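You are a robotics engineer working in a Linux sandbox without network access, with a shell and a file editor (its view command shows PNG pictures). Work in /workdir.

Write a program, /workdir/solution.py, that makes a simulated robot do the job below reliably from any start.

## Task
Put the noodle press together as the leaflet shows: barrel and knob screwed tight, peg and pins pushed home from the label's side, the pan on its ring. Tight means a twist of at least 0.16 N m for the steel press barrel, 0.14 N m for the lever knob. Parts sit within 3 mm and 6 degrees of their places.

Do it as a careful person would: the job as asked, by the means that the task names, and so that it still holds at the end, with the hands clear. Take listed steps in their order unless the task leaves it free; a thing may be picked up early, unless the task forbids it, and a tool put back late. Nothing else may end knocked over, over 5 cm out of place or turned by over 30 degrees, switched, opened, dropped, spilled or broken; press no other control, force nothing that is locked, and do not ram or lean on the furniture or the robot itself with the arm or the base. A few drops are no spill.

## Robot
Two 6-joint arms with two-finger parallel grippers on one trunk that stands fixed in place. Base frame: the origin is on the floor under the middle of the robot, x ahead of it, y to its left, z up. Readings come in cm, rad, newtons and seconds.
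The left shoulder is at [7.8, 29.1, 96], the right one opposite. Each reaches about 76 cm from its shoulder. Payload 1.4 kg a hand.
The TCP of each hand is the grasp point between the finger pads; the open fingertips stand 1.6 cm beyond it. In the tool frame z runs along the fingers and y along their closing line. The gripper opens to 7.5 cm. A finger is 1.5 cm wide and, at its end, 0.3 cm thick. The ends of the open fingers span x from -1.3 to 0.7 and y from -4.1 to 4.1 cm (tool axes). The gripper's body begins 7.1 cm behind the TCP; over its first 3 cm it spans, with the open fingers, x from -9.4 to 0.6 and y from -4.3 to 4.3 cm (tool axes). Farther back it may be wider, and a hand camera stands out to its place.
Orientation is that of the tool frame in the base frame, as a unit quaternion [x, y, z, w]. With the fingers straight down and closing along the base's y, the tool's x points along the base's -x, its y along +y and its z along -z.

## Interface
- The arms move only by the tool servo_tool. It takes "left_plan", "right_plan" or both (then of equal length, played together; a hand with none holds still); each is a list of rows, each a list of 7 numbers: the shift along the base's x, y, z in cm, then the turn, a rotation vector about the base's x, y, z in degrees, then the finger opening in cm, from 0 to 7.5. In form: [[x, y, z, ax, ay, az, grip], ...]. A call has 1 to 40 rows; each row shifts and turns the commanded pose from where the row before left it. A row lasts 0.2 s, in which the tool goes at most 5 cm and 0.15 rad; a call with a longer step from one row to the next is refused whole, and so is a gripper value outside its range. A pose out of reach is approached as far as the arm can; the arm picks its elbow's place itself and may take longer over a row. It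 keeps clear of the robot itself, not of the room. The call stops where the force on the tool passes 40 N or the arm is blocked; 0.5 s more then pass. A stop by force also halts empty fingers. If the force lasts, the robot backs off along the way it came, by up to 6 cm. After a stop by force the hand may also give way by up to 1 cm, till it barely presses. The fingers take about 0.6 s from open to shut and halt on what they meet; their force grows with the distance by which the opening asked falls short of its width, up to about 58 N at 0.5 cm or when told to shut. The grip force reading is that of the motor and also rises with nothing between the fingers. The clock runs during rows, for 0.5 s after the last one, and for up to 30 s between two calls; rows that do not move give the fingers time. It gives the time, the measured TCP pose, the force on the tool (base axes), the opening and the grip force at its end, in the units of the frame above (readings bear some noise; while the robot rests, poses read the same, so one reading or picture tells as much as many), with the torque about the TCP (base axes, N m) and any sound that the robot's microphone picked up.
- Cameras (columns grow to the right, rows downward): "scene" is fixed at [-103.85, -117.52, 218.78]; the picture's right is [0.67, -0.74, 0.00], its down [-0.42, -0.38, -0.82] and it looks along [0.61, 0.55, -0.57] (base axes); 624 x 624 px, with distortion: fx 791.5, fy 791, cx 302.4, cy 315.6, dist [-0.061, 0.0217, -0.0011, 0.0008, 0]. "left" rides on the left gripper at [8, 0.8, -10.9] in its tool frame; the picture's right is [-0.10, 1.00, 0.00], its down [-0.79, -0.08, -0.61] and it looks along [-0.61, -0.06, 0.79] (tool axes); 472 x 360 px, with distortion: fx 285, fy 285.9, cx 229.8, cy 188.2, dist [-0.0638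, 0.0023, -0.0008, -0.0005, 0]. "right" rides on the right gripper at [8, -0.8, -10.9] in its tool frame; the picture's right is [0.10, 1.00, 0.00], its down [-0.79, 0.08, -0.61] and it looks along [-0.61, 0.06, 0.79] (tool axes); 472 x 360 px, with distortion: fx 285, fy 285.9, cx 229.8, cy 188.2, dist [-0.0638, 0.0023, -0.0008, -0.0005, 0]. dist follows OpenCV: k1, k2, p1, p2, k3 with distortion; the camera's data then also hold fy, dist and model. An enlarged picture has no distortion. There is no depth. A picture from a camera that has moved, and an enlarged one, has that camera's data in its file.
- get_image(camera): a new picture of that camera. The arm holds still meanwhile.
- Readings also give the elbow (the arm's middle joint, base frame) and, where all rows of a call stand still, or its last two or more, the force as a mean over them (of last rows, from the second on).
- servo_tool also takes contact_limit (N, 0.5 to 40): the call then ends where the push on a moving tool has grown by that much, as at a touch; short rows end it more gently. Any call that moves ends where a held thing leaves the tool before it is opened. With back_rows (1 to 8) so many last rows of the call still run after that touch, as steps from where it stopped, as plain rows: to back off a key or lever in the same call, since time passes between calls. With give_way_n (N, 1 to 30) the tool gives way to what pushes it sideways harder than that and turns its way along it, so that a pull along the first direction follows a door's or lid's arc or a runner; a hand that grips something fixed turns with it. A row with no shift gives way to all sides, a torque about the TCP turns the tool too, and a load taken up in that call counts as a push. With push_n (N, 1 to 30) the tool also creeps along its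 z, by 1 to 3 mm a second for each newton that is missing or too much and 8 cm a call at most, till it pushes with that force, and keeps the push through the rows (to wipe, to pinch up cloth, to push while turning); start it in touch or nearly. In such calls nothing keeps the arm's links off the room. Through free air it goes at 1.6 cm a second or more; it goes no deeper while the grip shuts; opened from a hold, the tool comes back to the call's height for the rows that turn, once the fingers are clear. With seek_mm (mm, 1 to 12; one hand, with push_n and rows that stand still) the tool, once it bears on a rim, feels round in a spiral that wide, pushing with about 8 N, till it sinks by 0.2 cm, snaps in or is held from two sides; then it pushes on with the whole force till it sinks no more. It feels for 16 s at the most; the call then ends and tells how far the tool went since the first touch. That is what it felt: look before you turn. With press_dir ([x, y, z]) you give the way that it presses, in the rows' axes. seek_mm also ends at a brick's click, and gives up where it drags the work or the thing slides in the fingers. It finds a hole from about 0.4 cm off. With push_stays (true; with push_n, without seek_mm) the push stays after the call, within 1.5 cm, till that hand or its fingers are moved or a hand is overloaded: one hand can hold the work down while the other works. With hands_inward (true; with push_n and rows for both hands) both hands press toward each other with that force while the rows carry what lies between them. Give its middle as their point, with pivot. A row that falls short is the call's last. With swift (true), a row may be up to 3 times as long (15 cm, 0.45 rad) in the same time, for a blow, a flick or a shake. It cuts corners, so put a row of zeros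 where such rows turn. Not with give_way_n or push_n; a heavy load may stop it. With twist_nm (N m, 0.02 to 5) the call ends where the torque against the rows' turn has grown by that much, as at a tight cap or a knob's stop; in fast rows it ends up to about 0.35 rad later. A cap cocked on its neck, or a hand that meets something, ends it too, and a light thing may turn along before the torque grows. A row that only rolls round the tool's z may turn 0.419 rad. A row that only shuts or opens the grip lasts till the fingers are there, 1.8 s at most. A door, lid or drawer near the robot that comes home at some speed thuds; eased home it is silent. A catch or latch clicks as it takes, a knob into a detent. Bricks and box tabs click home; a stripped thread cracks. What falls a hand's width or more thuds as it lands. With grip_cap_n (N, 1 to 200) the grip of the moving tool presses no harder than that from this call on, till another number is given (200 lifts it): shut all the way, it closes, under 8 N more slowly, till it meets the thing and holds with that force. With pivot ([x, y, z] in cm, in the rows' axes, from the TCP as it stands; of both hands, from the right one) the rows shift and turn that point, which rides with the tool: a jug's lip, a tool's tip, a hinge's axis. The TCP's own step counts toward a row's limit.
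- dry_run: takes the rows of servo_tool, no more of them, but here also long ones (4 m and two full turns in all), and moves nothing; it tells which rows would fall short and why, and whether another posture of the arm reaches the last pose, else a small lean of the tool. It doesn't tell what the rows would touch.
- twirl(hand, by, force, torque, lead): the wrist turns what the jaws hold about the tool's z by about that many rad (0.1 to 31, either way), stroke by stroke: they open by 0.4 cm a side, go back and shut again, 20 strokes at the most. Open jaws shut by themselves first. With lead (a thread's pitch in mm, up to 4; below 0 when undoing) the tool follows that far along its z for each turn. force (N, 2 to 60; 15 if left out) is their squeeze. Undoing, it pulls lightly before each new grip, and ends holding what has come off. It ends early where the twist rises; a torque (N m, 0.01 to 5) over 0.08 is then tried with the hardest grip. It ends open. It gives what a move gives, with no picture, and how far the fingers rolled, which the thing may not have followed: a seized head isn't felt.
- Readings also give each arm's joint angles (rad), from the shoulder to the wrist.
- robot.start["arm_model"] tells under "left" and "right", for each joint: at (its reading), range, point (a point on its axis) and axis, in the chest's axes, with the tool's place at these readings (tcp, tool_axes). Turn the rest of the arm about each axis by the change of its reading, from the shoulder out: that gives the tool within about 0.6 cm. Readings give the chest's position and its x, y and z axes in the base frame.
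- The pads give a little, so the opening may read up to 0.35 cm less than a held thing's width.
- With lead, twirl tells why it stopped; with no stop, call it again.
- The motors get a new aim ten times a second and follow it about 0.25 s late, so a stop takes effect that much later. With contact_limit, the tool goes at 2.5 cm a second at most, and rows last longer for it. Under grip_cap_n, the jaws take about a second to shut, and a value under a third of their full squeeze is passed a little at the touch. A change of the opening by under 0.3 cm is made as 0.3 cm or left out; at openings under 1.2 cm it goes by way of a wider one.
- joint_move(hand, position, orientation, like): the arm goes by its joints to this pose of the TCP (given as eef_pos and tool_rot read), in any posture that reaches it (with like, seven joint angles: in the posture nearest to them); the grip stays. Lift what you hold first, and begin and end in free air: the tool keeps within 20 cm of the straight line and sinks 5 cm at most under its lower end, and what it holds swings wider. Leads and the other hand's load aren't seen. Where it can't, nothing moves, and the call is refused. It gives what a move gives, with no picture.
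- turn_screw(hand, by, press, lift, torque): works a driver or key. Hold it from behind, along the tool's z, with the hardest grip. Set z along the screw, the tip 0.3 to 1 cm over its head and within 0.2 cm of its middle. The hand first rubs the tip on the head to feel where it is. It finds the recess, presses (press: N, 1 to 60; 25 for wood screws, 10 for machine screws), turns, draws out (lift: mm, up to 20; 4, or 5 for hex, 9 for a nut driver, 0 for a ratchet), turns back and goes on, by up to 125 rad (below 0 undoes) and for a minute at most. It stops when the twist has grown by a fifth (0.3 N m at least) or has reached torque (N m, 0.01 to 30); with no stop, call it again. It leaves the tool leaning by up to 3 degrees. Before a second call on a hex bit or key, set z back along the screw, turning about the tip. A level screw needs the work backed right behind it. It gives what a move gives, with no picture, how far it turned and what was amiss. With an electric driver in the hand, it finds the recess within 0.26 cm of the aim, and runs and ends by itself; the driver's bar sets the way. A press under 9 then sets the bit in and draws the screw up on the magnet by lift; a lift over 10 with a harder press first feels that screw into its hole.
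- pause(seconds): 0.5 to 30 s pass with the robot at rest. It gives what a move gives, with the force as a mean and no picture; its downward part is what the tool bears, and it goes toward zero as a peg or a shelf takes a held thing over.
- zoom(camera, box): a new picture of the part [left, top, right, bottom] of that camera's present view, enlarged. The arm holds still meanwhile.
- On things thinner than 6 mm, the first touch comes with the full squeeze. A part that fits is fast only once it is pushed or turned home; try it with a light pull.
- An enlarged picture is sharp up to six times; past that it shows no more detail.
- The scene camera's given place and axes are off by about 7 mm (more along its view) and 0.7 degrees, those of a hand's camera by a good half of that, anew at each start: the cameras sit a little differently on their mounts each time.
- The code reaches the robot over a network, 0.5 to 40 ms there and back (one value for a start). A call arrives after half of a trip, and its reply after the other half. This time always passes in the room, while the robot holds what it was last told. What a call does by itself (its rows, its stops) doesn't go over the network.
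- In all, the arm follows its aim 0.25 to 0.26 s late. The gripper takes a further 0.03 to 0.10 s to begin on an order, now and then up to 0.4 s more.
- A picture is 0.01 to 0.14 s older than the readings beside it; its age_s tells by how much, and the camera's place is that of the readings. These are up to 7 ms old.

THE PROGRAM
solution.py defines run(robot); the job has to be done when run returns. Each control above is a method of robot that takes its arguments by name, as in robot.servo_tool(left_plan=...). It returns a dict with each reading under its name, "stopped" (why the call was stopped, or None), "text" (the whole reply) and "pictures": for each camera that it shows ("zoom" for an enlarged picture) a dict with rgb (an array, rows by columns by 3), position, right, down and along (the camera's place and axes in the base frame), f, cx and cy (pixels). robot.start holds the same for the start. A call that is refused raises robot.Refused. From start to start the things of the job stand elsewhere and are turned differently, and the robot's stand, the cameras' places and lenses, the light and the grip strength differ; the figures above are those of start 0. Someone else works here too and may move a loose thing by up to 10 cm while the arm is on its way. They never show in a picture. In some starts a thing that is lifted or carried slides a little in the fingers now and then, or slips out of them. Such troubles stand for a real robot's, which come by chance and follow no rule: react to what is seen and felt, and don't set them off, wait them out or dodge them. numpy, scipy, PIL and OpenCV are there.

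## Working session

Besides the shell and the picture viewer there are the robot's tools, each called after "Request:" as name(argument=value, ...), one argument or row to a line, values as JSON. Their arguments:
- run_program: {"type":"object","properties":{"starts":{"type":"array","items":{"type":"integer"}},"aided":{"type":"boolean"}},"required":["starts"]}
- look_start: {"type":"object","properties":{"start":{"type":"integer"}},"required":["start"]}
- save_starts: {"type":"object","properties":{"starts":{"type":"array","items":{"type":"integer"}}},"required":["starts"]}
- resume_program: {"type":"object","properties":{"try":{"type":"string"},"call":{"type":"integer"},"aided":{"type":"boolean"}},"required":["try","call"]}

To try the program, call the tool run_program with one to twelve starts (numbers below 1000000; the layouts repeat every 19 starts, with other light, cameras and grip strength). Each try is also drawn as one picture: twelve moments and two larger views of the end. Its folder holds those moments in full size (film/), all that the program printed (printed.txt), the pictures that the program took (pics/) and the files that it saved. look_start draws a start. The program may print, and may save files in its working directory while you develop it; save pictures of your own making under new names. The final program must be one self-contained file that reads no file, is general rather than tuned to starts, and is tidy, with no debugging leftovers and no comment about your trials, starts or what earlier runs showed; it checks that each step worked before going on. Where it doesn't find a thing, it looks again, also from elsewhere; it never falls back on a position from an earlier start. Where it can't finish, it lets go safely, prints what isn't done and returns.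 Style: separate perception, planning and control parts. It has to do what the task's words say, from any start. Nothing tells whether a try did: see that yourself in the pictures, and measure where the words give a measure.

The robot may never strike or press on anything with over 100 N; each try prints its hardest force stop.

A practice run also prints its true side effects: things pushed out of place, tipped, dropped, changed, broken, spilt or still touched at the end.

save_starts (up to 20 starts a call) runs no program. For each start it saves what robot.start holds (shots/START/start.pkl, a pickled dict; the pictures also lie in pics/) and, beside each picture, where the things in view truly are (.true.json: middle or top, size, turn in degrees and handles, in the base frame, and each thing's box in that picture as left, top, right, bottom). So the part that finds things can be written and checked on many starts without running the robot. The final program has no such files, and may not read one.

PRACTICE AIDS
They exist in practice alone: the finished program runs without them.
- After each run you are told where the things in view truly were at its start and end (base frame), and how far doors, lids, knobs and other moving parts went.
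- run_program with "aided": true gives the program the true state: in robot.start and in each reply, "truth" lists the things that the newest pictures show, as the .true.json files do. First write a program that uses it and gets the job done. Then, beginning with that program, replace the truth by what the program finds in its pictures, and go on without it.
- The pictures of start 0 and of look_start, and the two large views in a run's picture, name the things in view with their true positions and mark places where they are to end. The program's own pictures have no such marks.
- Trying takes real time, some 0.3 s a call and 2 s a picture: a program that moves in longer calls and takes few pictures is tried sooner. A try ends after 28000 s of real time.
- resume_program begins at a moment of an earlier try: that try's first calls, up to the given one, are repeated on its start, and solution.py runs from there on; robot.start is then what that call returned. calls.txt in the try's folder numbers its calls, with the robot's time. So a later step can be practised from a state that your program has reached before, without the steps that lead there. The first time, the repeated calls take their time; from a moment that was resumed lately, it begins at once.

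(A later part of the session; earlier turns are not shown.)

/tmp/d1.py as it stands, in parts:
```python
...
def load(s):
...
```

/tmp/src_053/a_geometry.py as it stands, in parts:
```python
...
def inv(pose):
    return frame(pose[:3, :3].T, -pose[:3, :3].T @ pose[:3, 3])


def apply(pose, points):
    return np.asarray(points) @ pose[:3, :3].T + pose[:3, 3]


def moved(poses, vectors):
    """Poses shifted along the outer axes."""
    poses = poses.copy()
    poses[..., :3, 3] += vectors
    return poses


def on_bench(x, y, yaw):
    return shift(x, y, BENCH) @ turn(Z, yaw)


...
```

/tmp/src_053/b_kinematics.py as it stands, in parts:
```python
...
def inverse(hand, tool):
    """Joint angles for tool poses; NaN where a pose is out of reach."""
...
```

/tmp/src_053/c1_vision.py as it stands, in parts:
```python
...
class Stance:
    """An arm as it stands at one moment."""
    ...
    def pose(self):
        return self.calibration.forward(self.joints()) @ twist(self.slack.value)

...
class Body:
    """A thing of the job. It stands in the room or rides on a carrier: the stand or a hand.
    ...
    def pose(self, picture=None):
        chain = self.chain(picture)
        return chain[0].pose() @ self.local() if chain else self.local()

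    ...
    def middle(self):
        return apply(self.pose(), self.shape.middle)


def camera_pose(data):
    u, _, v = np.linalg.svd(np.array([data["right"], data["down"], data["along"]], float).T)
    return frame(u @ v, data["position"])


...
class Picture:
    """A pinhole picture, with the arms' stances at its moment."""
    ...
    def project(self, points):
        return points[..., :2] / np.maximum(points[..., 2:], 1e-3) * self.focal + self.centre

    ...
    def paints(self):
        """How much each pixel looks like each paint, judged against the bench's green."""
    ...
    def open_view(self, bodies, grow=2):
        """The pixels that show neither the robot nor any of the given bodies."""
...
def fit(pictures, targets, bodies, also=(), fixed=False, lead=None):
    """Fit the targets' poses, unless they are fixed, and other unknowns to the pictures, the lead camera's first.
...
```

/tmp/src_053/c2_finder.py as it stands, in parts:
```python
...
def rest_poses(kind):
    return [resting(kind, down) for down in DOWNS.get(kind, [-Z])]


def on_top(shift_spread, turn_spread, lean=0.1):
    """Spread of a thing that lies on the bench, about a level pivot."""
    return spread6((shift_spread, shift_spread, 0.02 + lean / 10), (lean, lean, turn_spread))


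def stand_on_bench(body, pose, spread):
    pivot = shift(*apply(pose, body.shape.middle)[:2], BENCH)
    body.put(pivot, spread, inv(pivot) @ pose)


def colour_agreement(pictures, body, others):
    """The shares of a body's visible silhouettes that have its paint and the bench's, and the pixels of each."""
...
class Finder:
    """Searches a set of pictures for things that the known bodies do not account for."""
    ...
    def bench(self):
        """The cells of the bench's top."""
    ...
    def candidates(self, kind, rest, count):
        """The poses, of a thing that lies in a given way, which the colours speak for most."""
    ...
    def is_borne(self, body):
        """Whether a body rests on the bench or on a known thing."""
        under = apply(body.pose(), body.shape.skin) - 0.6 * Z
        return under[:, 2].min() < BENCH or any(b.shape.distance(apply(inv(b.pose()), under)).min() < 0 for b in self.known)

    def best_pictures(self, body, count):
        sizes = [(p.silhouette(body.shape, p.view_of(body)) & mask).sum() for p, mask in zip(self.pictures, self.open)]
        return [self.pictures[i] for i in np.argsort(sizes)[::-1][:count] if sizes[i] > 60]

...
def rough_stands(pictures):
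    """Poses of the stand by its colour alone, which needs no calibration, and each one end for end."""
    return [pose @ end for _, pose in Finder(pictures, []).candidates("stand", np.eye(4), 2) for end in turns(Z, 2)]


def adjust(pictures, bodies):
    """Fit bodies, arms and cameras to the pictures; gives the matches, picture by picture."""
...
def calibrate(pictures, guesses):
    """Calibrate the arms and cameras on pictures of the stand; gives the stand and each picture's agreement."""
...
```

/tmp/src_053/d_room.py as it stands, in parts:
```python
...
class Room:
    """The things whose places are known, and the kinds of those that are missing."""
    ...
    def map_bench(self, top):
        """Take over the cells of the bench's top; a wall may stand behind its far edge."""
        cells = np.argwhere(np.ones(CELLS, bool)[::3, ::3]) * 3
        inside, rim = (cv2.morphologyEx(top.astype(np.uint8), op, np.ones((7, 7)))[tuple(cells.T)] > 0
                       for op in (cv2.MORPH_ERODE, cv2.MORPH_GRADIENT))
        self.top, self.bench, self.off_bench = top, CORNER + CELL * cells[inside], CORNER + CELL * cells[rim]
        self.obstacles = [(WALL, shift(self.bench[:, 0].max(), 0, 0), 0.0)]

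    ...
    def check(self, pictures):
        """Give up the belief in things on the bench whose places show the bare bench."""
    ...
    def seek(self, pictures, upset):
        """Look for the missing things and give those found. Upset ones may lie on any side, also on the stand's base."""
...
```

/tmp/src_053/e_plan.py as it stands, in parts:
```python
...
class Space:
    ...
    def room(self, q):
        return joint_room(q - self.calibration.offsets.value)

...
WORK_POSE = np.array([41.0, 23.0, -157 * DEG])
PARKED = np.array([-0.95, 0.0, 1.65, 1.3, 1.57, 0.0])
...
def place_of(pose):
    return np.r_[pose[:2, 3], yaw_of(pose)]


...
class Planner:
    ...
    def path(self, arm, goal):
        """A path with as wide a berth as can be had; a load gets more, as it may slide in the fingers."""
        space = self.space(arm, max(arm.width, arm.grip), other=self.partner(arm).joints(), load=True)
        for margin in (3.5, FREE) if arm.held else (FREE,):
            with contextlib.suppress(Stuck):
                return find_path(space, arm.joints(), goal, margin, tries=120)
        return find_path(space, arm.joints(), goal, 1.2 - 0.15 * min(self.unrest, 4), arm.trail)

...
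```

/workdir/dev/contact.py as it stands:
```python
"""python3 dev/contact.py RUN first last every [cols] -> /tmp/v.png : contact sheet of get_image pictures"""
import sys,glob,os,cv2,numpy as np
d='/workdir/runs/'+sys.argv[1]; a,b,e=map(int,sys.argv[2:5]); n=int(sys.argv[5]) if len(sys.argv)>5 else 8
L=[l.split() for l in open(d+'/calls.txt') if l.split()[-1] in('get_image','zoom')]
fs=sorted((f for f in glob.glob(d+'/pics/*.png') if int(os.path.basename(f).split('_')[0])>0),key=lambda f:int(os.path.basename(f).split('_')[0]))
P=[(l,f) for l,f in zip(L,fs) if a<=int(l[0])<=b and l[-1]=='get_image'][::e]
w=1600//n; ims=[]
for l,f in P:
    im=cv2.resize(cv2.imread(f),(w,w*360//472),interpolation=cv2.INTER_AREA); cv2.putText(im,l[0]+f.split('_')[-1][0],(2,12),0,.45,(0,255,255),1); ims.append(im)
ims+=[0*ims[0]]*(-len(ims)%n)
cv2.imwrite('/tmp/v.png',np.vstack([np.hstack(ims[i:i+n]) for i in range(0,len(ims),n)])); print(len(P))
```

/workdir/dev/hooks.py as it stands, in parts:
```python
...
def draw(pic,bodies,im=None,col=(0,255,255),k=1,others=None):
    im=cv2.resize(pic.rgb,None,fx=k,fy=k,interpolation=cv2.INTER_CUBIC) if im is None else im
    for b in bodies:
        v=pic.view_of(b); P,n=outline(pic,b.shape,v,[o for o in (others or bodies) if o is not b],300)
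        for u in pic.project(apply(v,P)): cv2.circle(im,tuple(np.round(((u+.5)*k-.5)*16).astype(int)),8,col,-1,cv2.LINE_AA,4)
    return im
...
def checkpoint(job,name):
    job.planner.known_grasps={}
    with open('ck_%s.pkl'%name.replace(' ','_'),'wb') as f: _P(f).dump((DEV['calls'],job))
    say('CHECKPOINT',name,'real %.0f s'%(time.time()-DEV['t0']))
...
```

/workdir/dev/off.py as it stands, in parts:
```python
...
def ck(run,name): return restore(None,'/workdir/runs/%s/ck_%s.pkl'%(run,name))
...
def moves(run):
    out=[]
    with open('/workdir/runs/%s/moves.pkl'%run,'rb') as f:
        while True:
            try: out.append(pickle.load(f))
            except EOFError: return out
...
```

```bash
cd /workdir; cat >> dev/off.py <<'EOF'
def bare_pictures(run,job,first,last,width=0.0):
    """Pictures of a run without moves.pkl: joints from the cameras' read poses, other arm parked"""
    d='/workdir/runs/'+run
    calls=[(int(l.split()[0]),l.split()[-1]) for l in open(d+'/calls.txt') if l.split()[-1] in('get_image','zoom')]
    fs=sorted((f for f in _g.glob(d+'/pics/*.png') if int(os.path.basename(f).split('_')[0])>0),key=lambda f:int(os.path.basename(f).split('_')[0]))
    out={}; h=None
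    for (c,k),f in zip(calls,fs):
        if not first<=c<=last: continue
        data=json.load(open(f[:-4]+'.json')); data['rgb']=cv2.imread(f)[...,::-1]
        if k=='get_image':
            h=f.split('_')[-1][:-4]; tool=camera_pose(data)@inv(job.arms[h].camera); q=inverse(h,tool)
            st={g:Stance(a.calibration,q if g==h else PARKED,0.0,width) for g,a in job.arms.items()}
        if h: out[c]=Picture(data,h,st,job.arms[h].calibration.mount,tool)
    return out
EOF
cat > /tmp/o1.py <<'EOF'
exec(open('/workdir/dev/off.py').read())
job=ck('052_start164','cal'); R='053_start175'
P=bare_pictures(R,job,1,90); print([(c,p.camera[0]) for c,p in P.items()])
ps=list(P.values()); overview,closer=ps[:18],ps[18:30]
for a in job.arms.values():
    for u in (a.calibration.offsets,a.calibration.footing,a.calibration.mount): u.value*=0
g=rough_stands(overview); stand,ag=calibrate(closer,rough_stands(closer)+g); print(ag)
adjust(closer+overview,[stand]); room=Room(); job.room=job.planner.room=room
pictures=closer+overview; room.stand,room.bodies=stand,[stand]; room.map_bench(Finder(pictures,[stand]).bench()); room.seek(pictures,upset=False); adjust(pictures,room.bodies)
print([(b.kind,place_of(b.pose()).round(2),b.pose()[2,3].round(1)) for b in room.bodies],room.missing)
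os.chdir('/workdir/runs/'+R); checkpoint(job,'cal')
EOF
time python3 /tmp/o1.py
```

```text
[(4, 'l'), (6, 'l'), (8, 'l'), (10, 'l'), (12, 'l'), (14, 'l'), (17, 'l'), (19, 'l'), (21, 'l'), (25, 'r'), (27, 'r'), (29, 'r'), (31, 'r'), (33, 'r'), (35, 'r'), (38, 'r'), (40, 'r'), (43, 'r'), (45, 'r'), (47, 'r'), (50, 'r'), (52, 'r'), (54, 'r'), (57, 'r'), (60, 'l'), (63, 'l'), (65, 'l'), (67, 'l'), (70, 'l'), (72, 'l'), (74, 'l'), (83, 'l'), (90, 'l')]
[0.73 0.71 0.63 0.69 0.68 0.74 0.66 0.67 0.72 0.74 0.71 0.66]
[('stand', array([50.22,  6.58,  2.05]), np.float64(74.0)), ('leaflet', array([76.22,  6.44, -1.58]), np.float64(74.1)), ('pan', array([60.56, 49.03, -1.46]), np.float64(74.0)), ('lever', array([32.98, 46.91,  1.96]), np.float64(74.0)), ('block', array([ 52.33, -16.92,   1.57]), np.float64(74.0)), ('rest', array([ 34.83, -20.81,   1.46]), np.float64(74.0)), ('upright', array([ 67.92, -24.96,   3.04]), np.float64(74.0)), ('upright', array([ 55.32, -24.82,   0.19]), np.float64(74.0)), ('plunger', array([26.12,  5.26,  0.86]), np.float64(74.0)), ('head', array([ 52.63, -33.21,   0.08]), np.float64(74.0)), ('die', array([47.62, 28.84,  0.85]), np.float64(74.0)), ('knob', array([ 70.6 , -30.44,  -0.02]), np.float64(74.0)), ('peg', array([ 32.99, -15.6 ,  -1.68]), np.float64(75.6)), ('pin', array([ 44.13, -14.38,  -3.12]), np.float64(74.8)), ('pin', array([ 34.99, -36.4 ,  -3.05]), np.float64(74.8)), ('barrel', array([63.68, 32.72, -0.01]), np.float64(74.0))] []
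real	0m26.490s
user	0m39.546s
sys	0m0.304s
```

```bash
cd /workdir; cat > /tmp/o2.py <<'EOF'
exec(open('/workdir/dev/off.py').read())
R='053_start175'; job=ck(R,'cal'); room=job.room
def setup():
    global job,room
    job=ck(R,'cal'); room=job.room
    room.bodies=[b for b in room.bodies if b.kind in('stand','leaflet','pan','block','rest','head','knob') or b.kind=='pin' and b.middle()[1]<-30]
    stand_on_bench(room.stand,on_bench(*WORK_POSE),on_top(.5,2)); room.missing=['pin']
setup()
for a,b in((618,634),(638,657),(660,705)):
    setup(); P=bare_pictures(R,job,a,b); ps=list(P.values())
    room.check(ps); print(room.missing)
    F=Finder(ps,room.bodies,room.top); kind='pin'
    rests=[moved(rest,h*Z) for h in(0,1.6) for rest in rest_poses(kind)]
    for r in rests:
        for col,pose in F.candidates(kind,r,4):
            body=Body(kind,np.eye(4),np.ones(6)); stand_on_bench(body,pose,on_top(0.5+body.shape.radius/25,8,2.5))
            pics=F.best_pictures(body,5); q,e=fit(pics,[body],F.known)[body]; pa=colour_agreement(pics,body,F.known)
            print(round(col,2),place_of(pose),pose[2,3].round(1),'->',place_of(body.pose()),round(q,2),e,np.round(pa[:2],2),F.is_borne(body))
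    print([(b.kind,place_of(b.pose())) for b in room.seek(ps,True)])
EOF
time python3 /tmp/o2.py
```

```text
['pin']
0.53 [ 46.51 -12.64   0.92] 74.8 -> [ 46.42 -13.06   0.99] 0.12 156 [0.03 0.93] True
0.52 [ 46.28 -14.1    2.4 ] 74.8 -> [ 46.94 -14.33   2.65] 0.6 111 [0.51 0.19] True
0.52 [ 45.89 -13.33   1.66] 74.8 -> [ 46.16 -13.09   1.44] 0.14 131 [0.04 0.9 ] True
0.49 [ 47.35 -12.36   0.18] 74.8 -> [ 47.12 -12.53  -0.05] 0.15 151 [0.06 0.87] True
0.46 [ 47.   -13.     1.48] 75.8 -> [ 47.   -13.     1.48] 0.0 0 [0.08 0.79] True
0.44 [ 47.   -13.     0.74] 75.8 -> [ 47.   -13.     0.74] 0.0 0 [0.08 0.78] True
0.43 [ 47.   -13.     2.22] 75.8 -> [ 47.15 -14.12   2.22] 0.39 15 [0. 1.] True
0.42 [ 49.5  -13.     0.92] 75.8 -> [ 49.5  -13.     0.92] 0.0 0 [0. 0.] True
0.53 [ 46.39 -13.17   1.48] 76.4 -> [ 46.22 -13.2    1.49] 0.09 179 [0.04 0.91] True
0.52 [ 46.51 -14.36   2.22] 76.4 -> [ 46.83 -14.33   2.65] 0.59 126 [0.46 0.25] True
0.49 [ 47.35 -12.86   0.18] 76.4 -> [ 47.09 -12.62  -0.21] 0.24 187 [0.07 0.85] True
0.46 [ 48.51 -13.14   0.92] 76.4 -> [ 47.9  -13.15   0.96] 0.1 136 [0.04 0.9 ] True
[('pin', array([ 46.94, -14.33,   2.65]))]
['pin']
0.62 [ 54.82 -34.27  -0.37] 74.8 -> [ 54.82 -34.27  -0.37] 0.0 0 [0.14 0.63] True
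0.54 [ 51.72 -36.6   -2.4 ] 74.8 -> [ 54.37 -35.93  -2.15] 0.25 84 [0.16 0.72] True
0.53 [ 55.   -31.39  -2.59] 74.8 -> [ 55.   -31.39  -2.59] 0.0 0 [0.1  0.74] True
0.51 [ 51.5  -36.61   3.14] 74.8 -> [ 51.39 -37.11  -3.02] 0.16 54 [0.02 0.93] True
0.49 [ 54.5 -36.5  -2.4] 75.8 -> [ 53.75 -35.61  -2.41] 0.04 105 [0.08 0.85] True
0.49 [ 54.   -36.5   -1.66] 75.8 -> [ 54.49 -35.28  -1.66] 0.09 80 [0.04 0.9 ] True
0.48 [ 54.5  -36.5    0.92] 75.8 -> [ 54.68 -35.78   0.93] 0.14 78 [0.02 0.94] True
0.48 [ 54.5  -36.5   -0.74] 75.8 -> [ 54.62 -35.91  -0.74] 0.11 75 [0.02 0.95] True
[]
['pin']
[]
real	0m11.604s
user	0m13.259s
sys	0m0.152s
```

```bash
cd /workdir; python3 dev/contact.py 053_start175 1780 1870 1 8; grep -n '"pin"' src/a_geometry.py src/e_plan.py | cut -c1-220
```

```text
29
src/a_geometry.py:297:    "pin": pin_shape(7.4, 1.8),
src/e_plan.py:173:    "pin": [((0, y, 0), X, 1.6, 0.55, cost) for y, cost in ((-1.1, 0.0), (-1.6, 0.2))],
src/e_plan.py:187:    "pin": [((0, 3.5, 0), X, 0.8, 9.0, 5.0)],
src/e_plan.py:235:            "upright": turns(Z, 2), "head": turns(Z, 2), "pin": turns(Y, 12), "peg": turns(Y, 12),
src/e_plan.py:277:SCREWED, DRIVEN = ("barrel", "knob"), ("peg", "pin")
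src/e_plan.py:288:    Step("pivot pin", "pin", (-9.5, -2.6, 19.7), (0, -5.6, 0), ["second upright"], tip=(0, 5.6, 0), stirs=1, firm=6),
src/e_plan.py:289:    Step("fork pin", "pin", (4.0, -1.75, 19.7), (0, -5.6, 0), ["plunger"], tip=(0, 5.6, 0), stirs=1, firm=6, loosens=["pivot pin"]),
```

View /tmp/v.png

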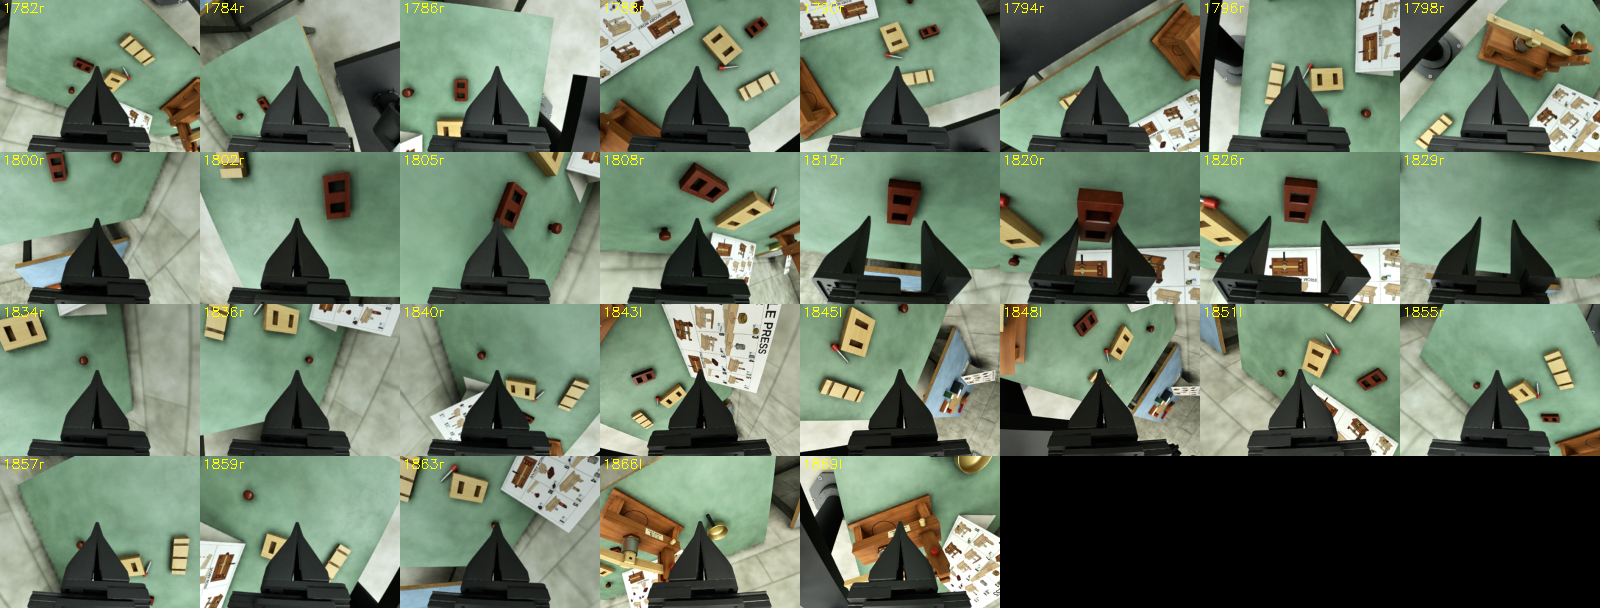

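```bash
cd /workdir; grep -n "def pin_shape" -A8 src/a_geometry.py; grep -n '"peg"' src/a_geometry.py; cat > /tmp/o3.py <<'EOF'
exec(open('/tmp/o2.py').read().split('setup()\nfor')[0]); setup()
P=bare_pictures(R,job,618,705); head=np.array([47.35,-13.55,74.8]); ims=[]
for c,p in P.items():
    s=apply(inv(p.pose()),head); u=p.project(s).round().astype(int)
    if s[2]>0 and (u>20).all() and (u<p.size-20).all():
        o=p.open_view(room.bodies); w=np.s_[u[1]-20:u[1]+20,u[0]-20:u[0]+20]; pa=p.paints()
        im=np.vstack([p.rgb[w],np.dstack([pa['red'],pa['green'],pa['steel']])[w],p.rgb[w]*o[w][...,None]])
        im=cv2.resize(im,None,fx=2,fy=2,interpolation=0); cv2.putText(im,str(c),(2,12),0,.4,(255,255,0)); ims.append(im)
n=14; ims+=[0*ims[0]]*(-len(ims)%n)
cv2.imwrite('/tmp/v.png',np.vstack([np.hstack(ims[i:i+n]) for i in range(0,len(ims),n)])[...,::-1])
EOF
python3 /tmp/o3.py
```

```text
267:def pin_shape(length, head):
268-    """Origin at the underside of the head."""
269-    tip = length - head
270-    s = Shape().lathe([(0.8, -head), (0.8, 0)], [0, 1], axis=1)
271-    return s.lathe([(0.4, 0), (0.4, tip - 0.55), (0.13, tip)], [2], axis=1)
272-
273-
274-def knob_shape():
275-    s = Shape().lathe([(0.9, 0), (0.9, 1.0)], [0])
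295:    "peg": pin_shape(10.2, 1.8),
```

View /tmp/v.png

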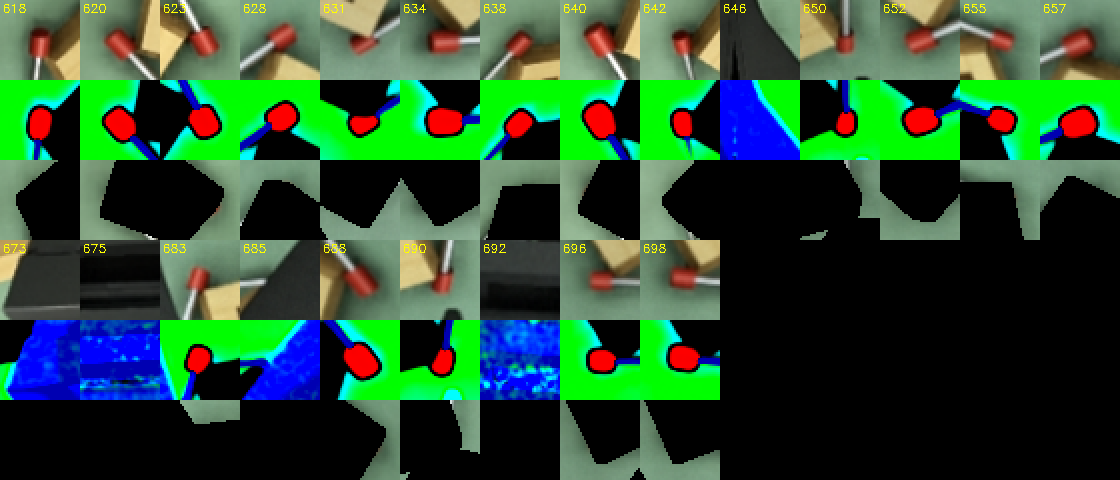

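```bash
cd /workdir; grep -n '"block"\|"rest"' src/a_geometry.py; grep -n "def block_shape" -A10 src/a_geometry.py; cat > /tmp/o4.py <<'EOF'
exec(open('/tmp/o2.py').read().split('setup()\nfor')[0]); setup()
P=bare_pictures(R,job,618,705); a=[draw(P[c],room.bodies,k=1.5) for c in(620,634)]
job=ck(R,'cal'); P=bare_pictures(R,job,25,43)
blk=[b for b in job.room.bodies if b.kind=='block'][0]
best=Finder(list(P.values()),[]).best_pictures(blk,2)
b=[draw(p,job.room.bodies,k=1.5) for p in best]
cv2.imwrite('/tmp/v.png',np.vstack([np.hstack(a),np.hstack(b)])[...,::-1])
EOF
python3 /tmp/o4.py; ls shots | head -30; python3 - <<'EOF'
import json,glob
for f in glob.glob('/workdir/shots/4/pics/*scene*.true.json'):
    T=json.load(open(f)); T=T['things'] if isinstance(T,dict) else T
    for t in T: print({k:v for k,v in t.items() if k!='box'})
EOF
```

```text
302:    "rest": Shape().box(-7, 7, -2.2, 2.2, 0, 2),
303:    "block": Shape().box(-4, 4, -6, 6, 0, 2.6),
0
1
10
11
12
13
14
15
16
17
18
2
3
4
5
6
7
8
9
{'name': 'noodle press stand', 'centre': [49.9, 6.5, 83.9], 'size': [30.0, 15.0, 19.9], 'yaw': 117.0, 'tilt': 0, 'foot_top_z': [74.0, 93.9]}
{'name': 'brass noodle die', 'centre': [47.2, 28.9, 75.2], 'size': [5.6, 4.8, 2.5], 'yaw': -36.0, 'tilt': 0, 'foot_top_z': [74.0, 76.5]}
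{'name': 'forked plunger', 'centre': [25.8, 5.2, 79.0], 'size': [3.5, 3.5, 10.1], 'yaw': -130.0, 'tilt': 0, 'foot_top_z': [74.0, 84.1]}
{'name': 'press upright', 'centre': [55.0, -24.9, 82.5], 'size': [4.0, 1.6, 17.0], 'yaw': 10.0, 'tilt': 0, 'foot_top_z': [74.0, 91.0]}
{'name': 'press upright', 'centre': [67.6, -25.1, 82.5], 'size': [4.0, 1.6, 17.0], 'yaw': 175.0, 'tilt': 0, 'foot_top_z': [74.0, 91.0]}
{'name': 'head block', 'centre': [52.3, -33.3, 74.9], 'size': [4.2, 7.6, 1.8], 'yaw': -176.0, 'tilt': 0, 'foot_top_z': [74.0, 75.8]}
{'name': 'press lever', 'centre': [32.6, 46.9, 75.3], 'size': [28.1, 1.8, 2.6], 'yaw': 112.0, 'tilt': 0, 'foot_top_z': [74.0, 76.6]}
{'name': 'long wooden peg', 'centre': [35.9, -16.0, 75.6], 'size': [1.6, 10.2, 1.6], 'yaw': -96.0, 'tilt': 0, 'foot_top_z': [74.8, 76.4]}
{'name': 'red-headed steel pin', 'centre': [34.8, -38.3, 74.6], 'size': [1.6, 7.4, 1.6], 'yaw': -176.0, 'tilt': 4, 'foot_top_z': [73.6, 75.7]}
{'name': 'red-headed steel pin', 'centre': [43.8, -16.3, 74.6], 'size': [1.6, 7.4, 1.6], 'yaw': -180.0, 'tilt': 4, 'foot_top_z': [73.6, 75.7]}
{'name': 'small noodle pan', 'centre': [56.5, 48.5, 76.0], 'size': [10.4, 17.4, 4.0], 'yaw': -84.0, 'tilt': 0, 'foot_top_z': [74.0, 78.0]}
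{'name': 'steel press barrel', 'centre': [63.4, 32.7, 76.5], 'size': [5.1, 5.1, 5.0], 'yaw': 82.0, 'tilt': 0, 'foot_top_z': [74.0, 79.0]}
{'name': 'lever knob', 'centre': [70.3, -30.6, 75.7], 'size': [3.2, 3.2, 3.5], 'yaw': 148.0, 'tilt': 0, 'foot_top_z': [74.0, 77.5]}
{'name': 'pin rest', 'centre': [34.5, -20.9, 75.0], 'size': [14.0, 4.4, 2.0], 'yaw': -96.0, 'tilt': 0, 'foot_top_z': [74.0, 76.0]}
```

View /tmp/v.png

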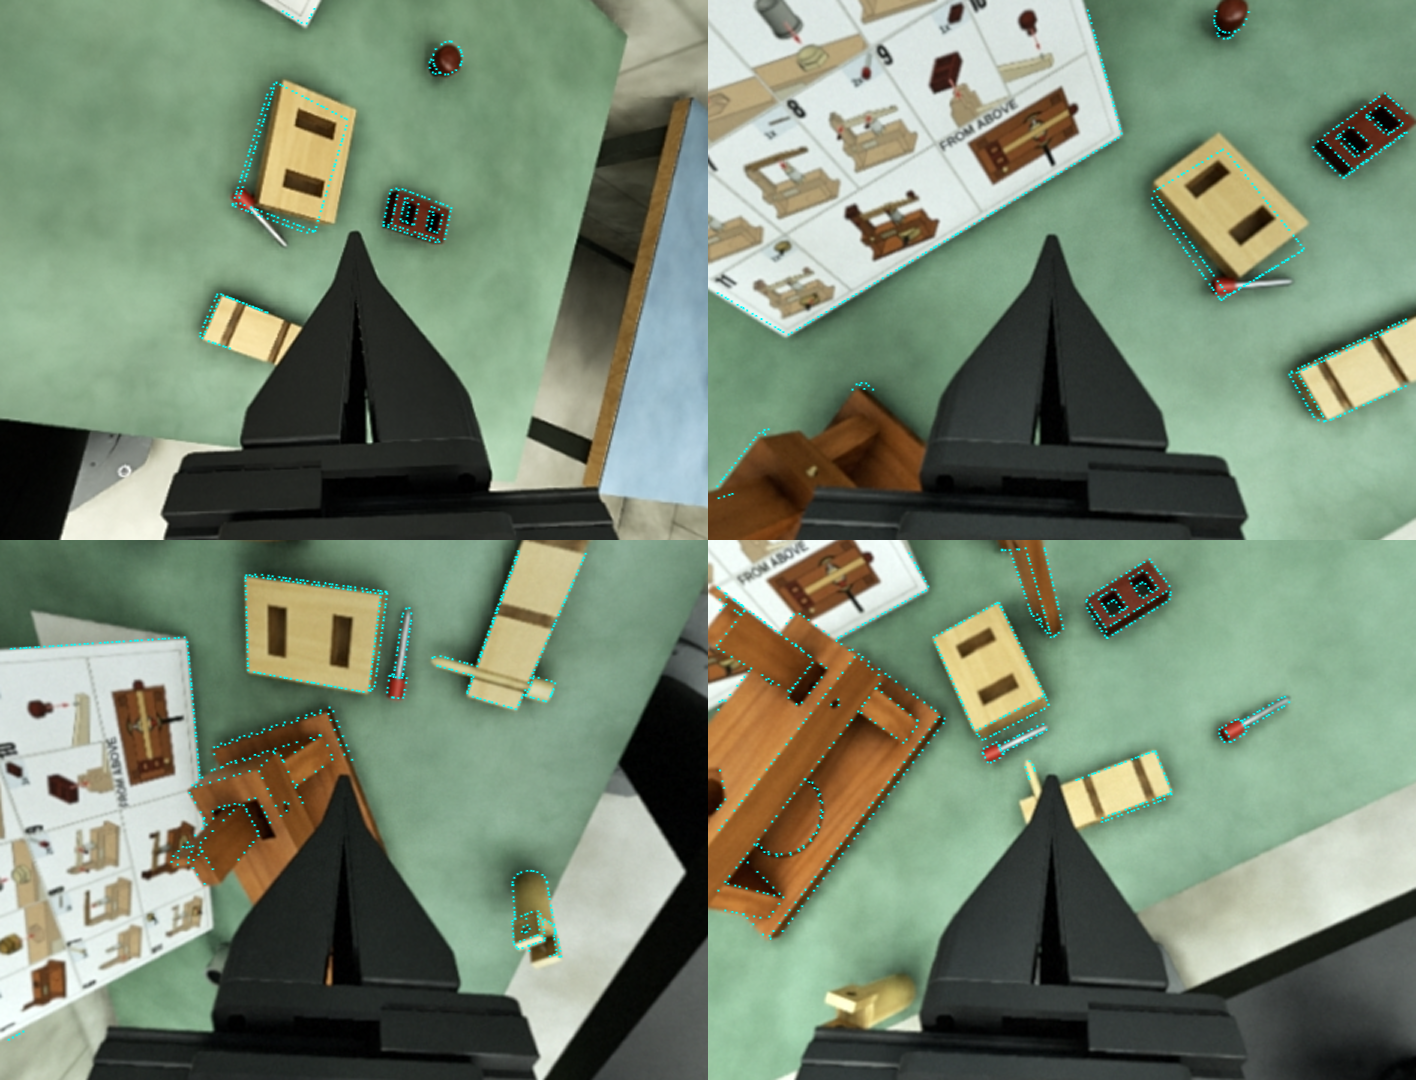

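```bash
cd /workdir; sed -n '150,470p' src/e_plan.py
```

```text
# ======================================================================================
# Planning 2: grasps, and the ways of the parts into the press (in the stand's frame)
# ======================================================================================

def around(count):
    return [np.array([np.cos(a), np.sin(a), 0.0]) for a in np.arange(count) * np.pi / count]


# Holds: the point between the pads, the closing line, the width there, how far the fingers
# may reach below that point, and a cost.
HOLDS = {
    "stand": [((-9.5, 0, 17.0), Y, 1.8, 9.0, 0.0), ((-9.72, 0, 17.0), X, 3.55, 9.0, 2.0)],
    "die": [((0, 0, z), u, 4.8, dip, cost) for u in around(6)[1::2] for z, dip, cost in ((1.4, 0.4, 0.5), (0.9, 0.6, 0.0))],
    "barrel": [((0, 0, 3.5), u, 4.58, 9.0, 0.0) for u in around(12)],
    "plunger": [((0, 0, 9.0), Y, 3.5, 9.0, 0.0)] + [((0, 0, z), u, 3.5, 9.0, 0.5) for u in around(8) for z in (4.0, 6.0)],
    "upright": [((0, 0, 16.0), Y, 1.6, 0.9, 0.3), ((0, 0, 14.0), Y, 1.6, 9.0, 0.0), ((0, 0, 10.0), Y, 1.6, 9.0, 0.2),
                ((0, 0, 13.6), X, 4.0, 9.0, 0.3), ((0, 0, 10.0), X, 4.0, 9.0, 0.5)],
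    "lever": [((x, 0, 1.4), Y, 1.8, 1.0, cost) for x, cost in ((-1.2, 0.0), (-3.3, 0.2), (-5.0, 0.7), (4.0, 1.0))],
    "head": [((0, 0, 1.0), X, 4.2, 0.7, 0.0)] + [((0, y, 1.0), X, 4.2, 0.7, 0.6) for y in (-2.0, 2.0)],
    "knob": [((0, 0, 2.3), u, 3.2, 9.0, 0.0) for u in around(12)],
    "pan": [((0, y, 3.1), X, 1.6, 1.0, cost) for y, cost in ((-7.0, 0.0), (-8.5, 0.3), (-10.0, 0.8))],
    "pin": [((0, y, 0), X, 1.6, 0.55, cost) for y, cost in ((-1.1, 0.0), (-1.6, 0.2))],
    "peg": [((0, y, 0), X, 1.6, 0.55, cost) for y, cost in ((-1.1, 0.0), (-1.6, 0.2))],
}

# Holds that only serve to move a part on the bench.
MAKESHIFTS = {
    "die": ([((0, 0, 0.85), u, 5.45, 9.0, 2.0) for u in around(6)[::2]]
            + [(1.9 * side * u + 1.25 * Z, Z, 2.5, 9.0, 2.0) for u in around(6) for side in (1, -1)]),
    "barrel": [((0, 0, z), u, 4.58, dip, cost) for u in around(12) for z, dip, cost in ((2.5, 9.0, 2.0), (4.3, 0.5, 4.0))],
    "knob": [((0, 0, 2.3), u, 3.2, 0.5, 4.0) for u in around(12)],
    "plunger": [((0, 0, 1.5), u, 3.5, 9.0, 2.0) for u in around(8)],
    "upright": [((0, 0, z), u, width, 9.0, 2.0) for z in (3.0, 6.5) for u, width in ((X, 4.0), (Y, 1.6))],
    "lever": [((x, 0, 1.3), Z, 2.6, 9.0, 2.0 + abs(x) / 5) for x in (1.5, -1.5, -4.5, -7.5)],
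    "head": [((0, 0, 1.45), Y, 1.7, 0.45, 2.0)] + [((x, y, 0.9), Z, 1.8, 9.0, 2.0) for x, y in oblong(-1.2, 1.2, -3.1, 3.1)],
    "pin": [((0, 3.5, 0), X, 0.8, 9.0, 5.0)],
    "peg": [((0, 3.5, 0), X, 0.8, 9.0, 5.0)],
    "pan": ([(4.95 * side * u + 3.2 * Z, u, 0.6, 9.0, 3.0) for u in around(12) for side in (1, -1)]
            + [((0, y, 3.07), unit(1.2 * X + side * Z), 1.85, 9.0, 3.0) for y in (-7.5, -9.5, -11.5) for side in (1, -1)]),
}
PRESS_POINTS = {"lever": [(10.0, 0, 1.65), (-12.5, 0, 2.6)], "head": [(0, 1.8, 1.0), (0, -1.8, 1.0)]}


def halfway_poses(kind, pose):
    """The ways to put an upset part down that leave it no worse off, the most upright first."""
    like = SYMMETRY[kind][::len(SYMMETRY[kind]) // 8 + 1]
    poses = [p @ turned for p in rest_poses(kind)[1:] for turned in like if pose[2, 2] < p[2, 2] + 0.1]
    return sorted(poses, key=lambda p: -p[2, 2])


class Grasps:
    """All grasps of a kind of part: tool poses in its frame, widths and costs.

    Bold grasps are more finely spaced, and on narrow holds and upset parts the hand may lean sideways."""

    def __init__(self, kind, down, bold):
        found, bottom = [], (np.vstack(SHAPES[kind].hulls) @ down).max()
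        for (point, closing, width, dip, cost), tilt, side in itertools.product(
                HOLDS[kind] + MAKESHIFTS.get(kind, []), np.arange(-180, 180, 10 / 3 if bold else 10) * DEG, (1, -1)):
            z = turn(closing, tilt)[:3, :3] @ (Y if closing[2] else -Z)
            axes = np.array([np.cross(side * closing, z), side * closing, z]).T
            low = down @ axes
            if low[2] > -0.1 and abs(low[1]) < (0.7 if 0 < abs(closing[2]) < 1 else 0.2):
                middle, corner = np.array([0, 0, 0.4]), np.array([0.8 * np.clip(3 * low[0], -1, 1), 0, 1.6])
                excess = 0.8 * abs(low[0]) + 1.2 * low[2] - min(dip, bottom - down @ point - 0.25)
                contact = middle + (corner - middle) * max(excess, 0) / max((corner - middle) @ low, 0.1)
                pose = frame(axes, -axes @ contact)
                balls = hand_balls(width)[-len(HAND_BALLS) if width < 1 else 0:]
                centres = apply(shift(*point) @ pose, balls[:, :3] - np.reshape((0, 1.5, 3), (3, 1, 1)) * Z)
                if (SHAPES[kind].distance(centres) - balls[:, 3]).min() > -0.2:
                    leans = int(1 < width < 2 or down[2] > -0.5) + (kind in DRIVEN)
                    for lean in (0, -10, 10, -20, 20)[:1 + 2 * bold * leans]:
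                        leaning = shift(*point) @ turn(unit(np.cross(closing, down)), lean * DEG) @ pose
                        found.append((leaning, width, cost + 0.5 * (1 - low[2]) + 0.1 * abs(lean)))
        self.poses, self.widths, self.costs = (np.array([grasp[i] for grasp in found]) for i in range(3))
        self.poses = self.poses.reshape(-1, 4, 4)


def opening(width):
    return min(width + 2.2, 7.5)


SYMMETRY = {"die": turns(Z, 6), "barrel": turns(Z, 24), "knob": turns(Z, 24), "plunger": turns(Z, 2),
            "upright": turns(Z, 2), "head": turns(Z, 2), "pin": turns(Y, 12), "peg": turns(Y, 12),
            "lever": turns(Z, 1), "pan": turns(Z, 1)}


class Step:
    """A part's way into the press: it waits at the first pose, hovers, enters, and ends at the last.

    The guides are the parts that it enters; an opener is a stage of the way that comes before.
    It meets the rim with a lean (degrees about x and y), within aim (cm) and spin (degrees) of its line,
    and may be stirred there so many times.
    It keeps a berth (cm) from a stop beside its seat till it is nearly down.
    At the end it is pressed firm (N), then the fingers part by the opening.
    The work may loosen the parts of some earlier steps."""

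    def __init__(self, name, kind, seat, entry, guides=(), hover=0.5, aside=(0, 0, 0), tip=(0, 0, 0), opener=None,
                 lean=(0, 0), aim=0.08, spin=2.5, stirs=2, firm=4.0, berth=(0, 0, 0), opening=0.9, tolerance=0.26, loosens=()):
        self.name, self.kind, self.guides, self.tip, self.hover = name, kind, guides, np.array(tip, float), hover
        self.aim, self.spin, self.stirs, self.berth = aim, spin, stirs, np.array(berth, float)
        self.firm, self.opening, self.tolerance, self.loosens = firm, opening, tolerance, loosens
        self.middle = opener.tip if opener else SHAPES[kind].middle * (0, 0, 1)
        self.seat, self.depth = shift(*seat), norm(entry)
        self.inward = -np.array(entry) / self.depth
        self.narrow = (self.inward == 0) & (self.berth == 0)
        offsets = np.array([entry - 2.2 * self.inward + aside, entry - hover * self.inward, np.divide(entry, 2)]) + berth
        self.way = np.array([moved(self.seat, offset) for offset in (*offsets, 0.0)])
        leaning = shift(0, -0.015 * lean[0], 0) @ turn(X, lean[0] * DEG) @ turn(Y, lean[1] * DEG)
        self.way[:2] = self.way[:2] @ shift(*tip) @ leaning @ shift(*-self.tip)
        self.stages = [opener, self] if opener else [self]
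        self.route = np.concatenate([opener.way[:3], self.way[1:]]) if opener else self.way

    def liking(self, grasps):
        """Extra costs of grasps: a screw is held along its axis; a pin nearly in line, yet with its tip in sight."""
        costs = np.where(grasps.costs < 2, 0.0, np.inf)
        if self.kind in SCREWED:
            costs[grasps.poses[:, 2, 2] > -0.999] = np.inf
        if self.kind in DRIVEN:
            end_on = -unit(grasps.poses[:, :3] @ np.r_[EYE, 1])[:, 1]
            in_line = grasps.poses[:, 1, 2]
            costs += np.where((end_on > 0.93) | (in_line < 0.25), np.inf, 1.5 * (1 - in_line) + np.maximum(end_on, 0))
        return costs


SCREWED, DRIVEN = ("barrel", "knob"), ("peg", "pin")
UPRIGHTS = ["first upright", "second upright"]
STEPS = [
    Step("die", "die", (4, 0, 10.6), (0, 0, 0.8), spin=1.2),
    Step("barrel", "barrel", (4, 0, 12.3), (0, 0, 0.8), hover=1.0),
    Step("plunger", "plunger", (4, 0, 10.9), (0, 0, 6.4), aim=0.06, spin=0.8),
    Step("first upright", "upright", (-9.5, 1.8, 8.4), (0, 0, 3.0), aside=(0, 1.8, -0.7), lean=(-2, 0), aim=0.05, spin=0.5),
    Step("second upright", "upright", (-9.5, -1.8, 8.4), (0, 0, 3.0), aside=(0, -1.8, -0.7), lean=(2, 0), aim=0.05, spin=0.5),
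    Step("peg", "peg", (-9.5, -4.0, 9.9), (0, -8.4, 0), tip=(0, 8.4, 0), stirs=1, firm=10),
    Step("lever", "lever", (3.25, 0, 18.4), (0, 0, 2.6), ["plunger"], tip=(-1.0, 0, 0), lean=(0, -7), berth=(0.45, 0, 0), spin=1.0, stirs=4,
         opener=Step("lever's end", "lever", (3.7, 0, 22.0), (0, 0, 3.4), UPRIGHTS, tip=(-12.4, 0, 0), spin=1.0, stirs=1, firm=0)),
    Step("pivot pin", "pin", (-9.5, -2.6, 19.7), (0, -5.6, 0), ["second upright"], tip=(0, 5.6, 0), stirs=1, firm=6),
    Step("fork pin", "pin", (4.0, -1.75, 19.7), (0, -5.6, 0), ["plunger"], tip=(0, 5.6, 0), stirs=1, firm=6, loosens=["pivot pin"]),
    Step("head block", "head", (-9.5, 0, 23.4), (0, 0, 2.0), UPRIGHTS, spin=0.8),
    Step("knob", "knob", (15.7, 0, 20.0), (0, 0, 1.0), ["lever"], hover=1.0, loosens=["fork pin", "pivot pin"]),
    Step("pan", "pan", (4, 0, 1.6), (0, 0, 0.1), hover=0.7, aside=(0, -11.0, -1.5), firm=0, opening=3.0, tolerance=0.19),
]
STEP_NAMED = {step.name: step for step in STEPS}
SEQUENCE = [STEP_NAMED[name] for step in STEPS for name in (step.name, *step.loosens)]

# Where the other hand backs the press against a peg or pin: the face's y, the fingers' opening
# and the turns of their closing line about the pin, from upright, in degrees.
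BACKINGS = {"peg": (4.0, 2.4, np.arange(0, 360, 15)), "pivot pin": (2.6, 2.4, np.arange(0, 360, 15)),
            "fork pin": (0.9, 4.6, (75, 90, 105, 255, 270, 285))}


# ======================================================================================
# Planning 3: views, transfers and the moving of the stand
# ======================================================================================

WORK_POSE = np.array([41.0, 23.0, -157 * DEG])
PARKED = np.array([-0.95, 0.0, 1.65, 1.3, 1.57, 0.0])
PARKED_LADEN = np.array([-0.95, 0.0, 1.05, 1.3, 1.57, 0.0])


def parking(arm):
    return PARKED_LADEN if arm.held else PARKED


def is_parked(arm):
    return np.abs(arm.joints() - parking(arm)).max() < 0.1


def bench_ways(tools):
    """Tool poses of a pick from the bench: waiting, nearing, gripping, lifted."""
    return np.stack([backed(tools, 5.5), backed(tools, 2.5), tools, moved(tools, 3.5 * Z)], -3)


def basis(first, hint):
    first = first / norm(first)[:, None]
    second = np.cross(first, hint)
    second /= norm(second)[:, None]
    return np.stack([first, second, np.cross(first, second)], -1)


def footprint_gaps(places, points):
    """Distances from points to the stand's base for rows of (x, y, yaw)."""
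    d = points[None, :, :2] - places[:, None, :2]
    c, s = np.cos(places[:, 2:]), np.sin(places[:, 2:])
    local = np.stack([d[..., 0] * c + d[..., 1] * s, d[..., 1] * c - d[..., 0] * s], -1)
    return norm(np.maximum(np.abs(local) - (15, 7.5), 0))


def place_of(pose):
    return np.r_[pose[:2, 3], yaw_of(pose)]


def bench_poses(places):
    poses = np.tile(np.eye(4), (len(places), 1, 1))
    c, s = np.cos(places[:, 2]), np.sin(places[:, 2])
    poses[:, 0, 0], poses[:, 0, 1], poses[:, 1, 0], poses[:, 1, 1] = c, -s, s, c
    poses[:, :2, 3], poses[:, 2, 3] = places[:, :2], BENCH
    return poses


def sliding_wrenches(poses, points):
    """The forces (N), and torques (N m) about the given points, that slide the stand through its poses."""
    feet = np.array([apply(pose, at_height(oblong(-15, 15, -7.5, 7.5), 0)) for pose in poses])
    forces = 1.0 * unit(np.gradient(feet, axis=0) * (1, 1, 0) + 1e-9)
    return np.hstack([forces.sum(1), np.cross(feet - points[:, None], forces).sum(1) * (0, 0, 0.01)])


class Transfer:
    """Which arm takes a part and how; spot is set where it only goes to another place on the bench."""

    def __init__(self, body, arm, grasp, width, cost, spot=None):
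        self.body, self.arm, self.grasp, self.width, self.cost, self.spot = body, arm, grasp, width, cost, spot


class Planner:
    def __init__(self, room, arms):
        self.room, self.arms = room, arms
        self.random = np.random.default_rng(0)
        self.known_grasps = {}
        self.unrest = 0.0

    def partner(self, arm):
        return self.arms[HANDS[1 - HANDS.index(arm.hand)]]

    def space(self, arm, width, but=(), other=None, load=False, unseen=True):
        """The other arm is taken to be at the given joint angles; if there are none, parked."""
        partner = self.partner(arm)
        riding = hand_balls(partner.width)
        if partner.held:
            skin = apply(partner.held.local(), partner.held.shape.skin)
            riding = np.vstack([riding, np.c_[skin, np.full(len(skin), 0.5)]])
        centres, radii = partner.calibration.balls(np.reshape(PARKED if other is None else other, (-1, 6)), riding)
        balls = centres.reshape(-1, 3), np.tile(radii, len(centres))
        carried = apply(arm.held.local(), arm.held.shape.skin) if load and arm.held else None
        unknown = self.room.unknown() if unseen else []
        return Space(arm, self.room.solids(but) + [(TRUNK, np.eye(4), 0.0)] + unknown, balls, width, carried)

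    def path(self, arm, goal):
        """A path with as wide a berth as can be had; a load gets more, as it may slide in the fingers."""
        space = self.space(arm, max(arm.width, arm.grip), other=self.partner(arm).joints(), load=True)
        for margin in (3.5, FREE) if arm.held else (FREE,):
            with contextlib.suppress(Stuck):
                return find_path(space, arm.joints(), goal, margin, tries=120)
        return find_path(space, arm.joints(), goal, 1.2 - 0.15 * min(self.unrest, 4), arm.trail)

    def can_shut(self, arm, width):
        """Whether the fingers meet nothing as they close to some width."""
        gaps = [self.space(arm, w, unseen=False).gaps(arm.joints()) for w in np.linspace(arm.width, width, 5)]
        return min(gaps) > min(gaps[0] - 0.05, 0.8)

    def view(self, arm, points, distances=(15, 30), shun=(), but=(), other=None, lowest=12, roam=False):
        """Joint angles from which the arm's camera sees the points, across the shunned directions."""
        n, target = 8000, points.mean(0)
        rise, side = self.random.uniform(lowest, 80, n) * DEG, self.random.uniform(0, 2 * np.pi, n)
        out = np.c_[np.cos(rise) * np.cos(side), np.cos(rise) * np.sin(side), np.sin(rise)]
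        distance = self.random.uniform(*distances, n)
        bearing = self.random.uniform((-0.25, -0.36, 1), (0.25, -0.2, 1), (n, 3))
        cameras = np.tile(np.eye(4), (n, 1, 1))
        cameras[:, :3, :3] = basis(-out, self.random.normal(size=(n, 3))) @ np.swapaxes(basis(bearing, X), 1, 2)
        cameras[:, :3, 3] = target + distance[:, None] * out
        space = self.space(arm, arm.width, other=other)
        q = space.joints(cameras @ inv(arm.camera))
        costs = distance / 30 + 0.25 * np.abs(q - arm.joints()).max(1) + sum(1.5 * (out @ u) ** 2 for u in shun)
        if roam:
            costs -= 0.6 * np.minimum(np.abs(q - arm.joints())[:, 3:], 1.3).sum(1)
        order = np.flatnonzero(space.room(q) > 0.1)
        solids = [(b.shape, b.pose()) for b in self.room.bodies if b not in but and not isinstance(b.carrier, Arm)]
        partner = self.partner(arm)
        screens = [partner.calibration.balls(at, hand_balls(partner.width)) for at in ([PARKED] if other is None else other[:2])]
        for point in points:
            eyes = cameras[order, :3, 3] + 1.2 * self.random.normal(size=(3, len(order), 3))
            costs[order] += 6 / len(points) * hidden_from(point, eyes.reshape(-1, 3), solids, screens).reshape(3, -1).mean(0)
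        order = order[np.argsort(costs[order])]
        for batch in np.array_split(order, len(order) // 100 + 1):
            free = batch[space.gaps(q[batch]) > FREE + 0.4]
            if len(free):
                return q[free[0]]
        raise Stuck("no view for the %s camera" % arm.hand)

    def survey(self, arm, points, count):
        """Joint angles of views that together show points on the bench from several sides."""
        space = self.space(arm, 0)
        q = self.random.uniform((-0.7, -0.6, 0.6, -1.3, 0.6, -1.7), (1.2, 1.0, 2.3, 1.4, 2.5, 1.7), (40000, 6))
        cameras = arm.calibration.forward(q) @ arm.camera
        q = q[(cameras[:, 2, 2] < -0.6) & (cameras[:, 2, 3] > BENCH + 24) & (cameras[:, 2, 3] < BENCH + 52)][:2500]
        q = q[(space.room(q) > 0.05) & (space.gaps(q) > FREE + 0.4)][:700]
        cameras = arm.calibration.forward(q) @ arm.camera
        rays = points - cameras[:, None, :3, 3]
        ranges = norm(rays)
        rays /= ranges[..., None]
        u, v, w = np.moveaxis(rays @ cameras[:, :3, :3], -1, 0)
        worth = (np.abs(u) < 0.74 * w) & (v > -0.58 * w) & (v < 0.3 * w) & (np.abs(u) > 0.7 * (v + 0.16 * w))
        worth = worth * np.clip(45 / ranges, 0, 1) ** 2 * np.clip(-2.5 * rays[..., 2] - 0.9, 0, 1)
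        chosen, novelty = [], np.ones(worth.shape)
        for _ in range(count):
            i = (worth * novelty).sum(1).argmax()
            novelty *= 1 - worth[i] * (0.45 + 0.55 * np.exp(-norm(rays - rays[i]) ** 2 / 0.15))
            chosen.append(q[i])
        tour = [arm.joints()]
        while chosen:
            tour.append(chosen.pop(int(norm(np.array(chosen) - tour[-1]).argmin())))
        return tour[1:]

    def grasps(self, kind, pose, bold=False):
        down = np.round(-pose[2, :3] * 4) / 4
        key = (kind, bold, *down)
        if key not in self.known_grasps:
            self.known_grasps[key] = Grasps(kind, -Z if down[2] < -0.9 else -pose[2, :3], bold)
        return self.known_grasps[key]

    def costs(self, arm, ways, widths, but=(), snug=False, leeway=0.0):
        """Costs of ways for open fingers; snug fingers are open by just enough to let go."""
        costs = np.full(len(ways), np.inf)
        for width in set(widths):
            space = self.space(arm, width + 0.7 if snug else opening(width), but)
            costs[widths == width] = way_costs(space, ways[widths == width], leeway=leeway)
        return costs

    def clearance(self, transfer):
```

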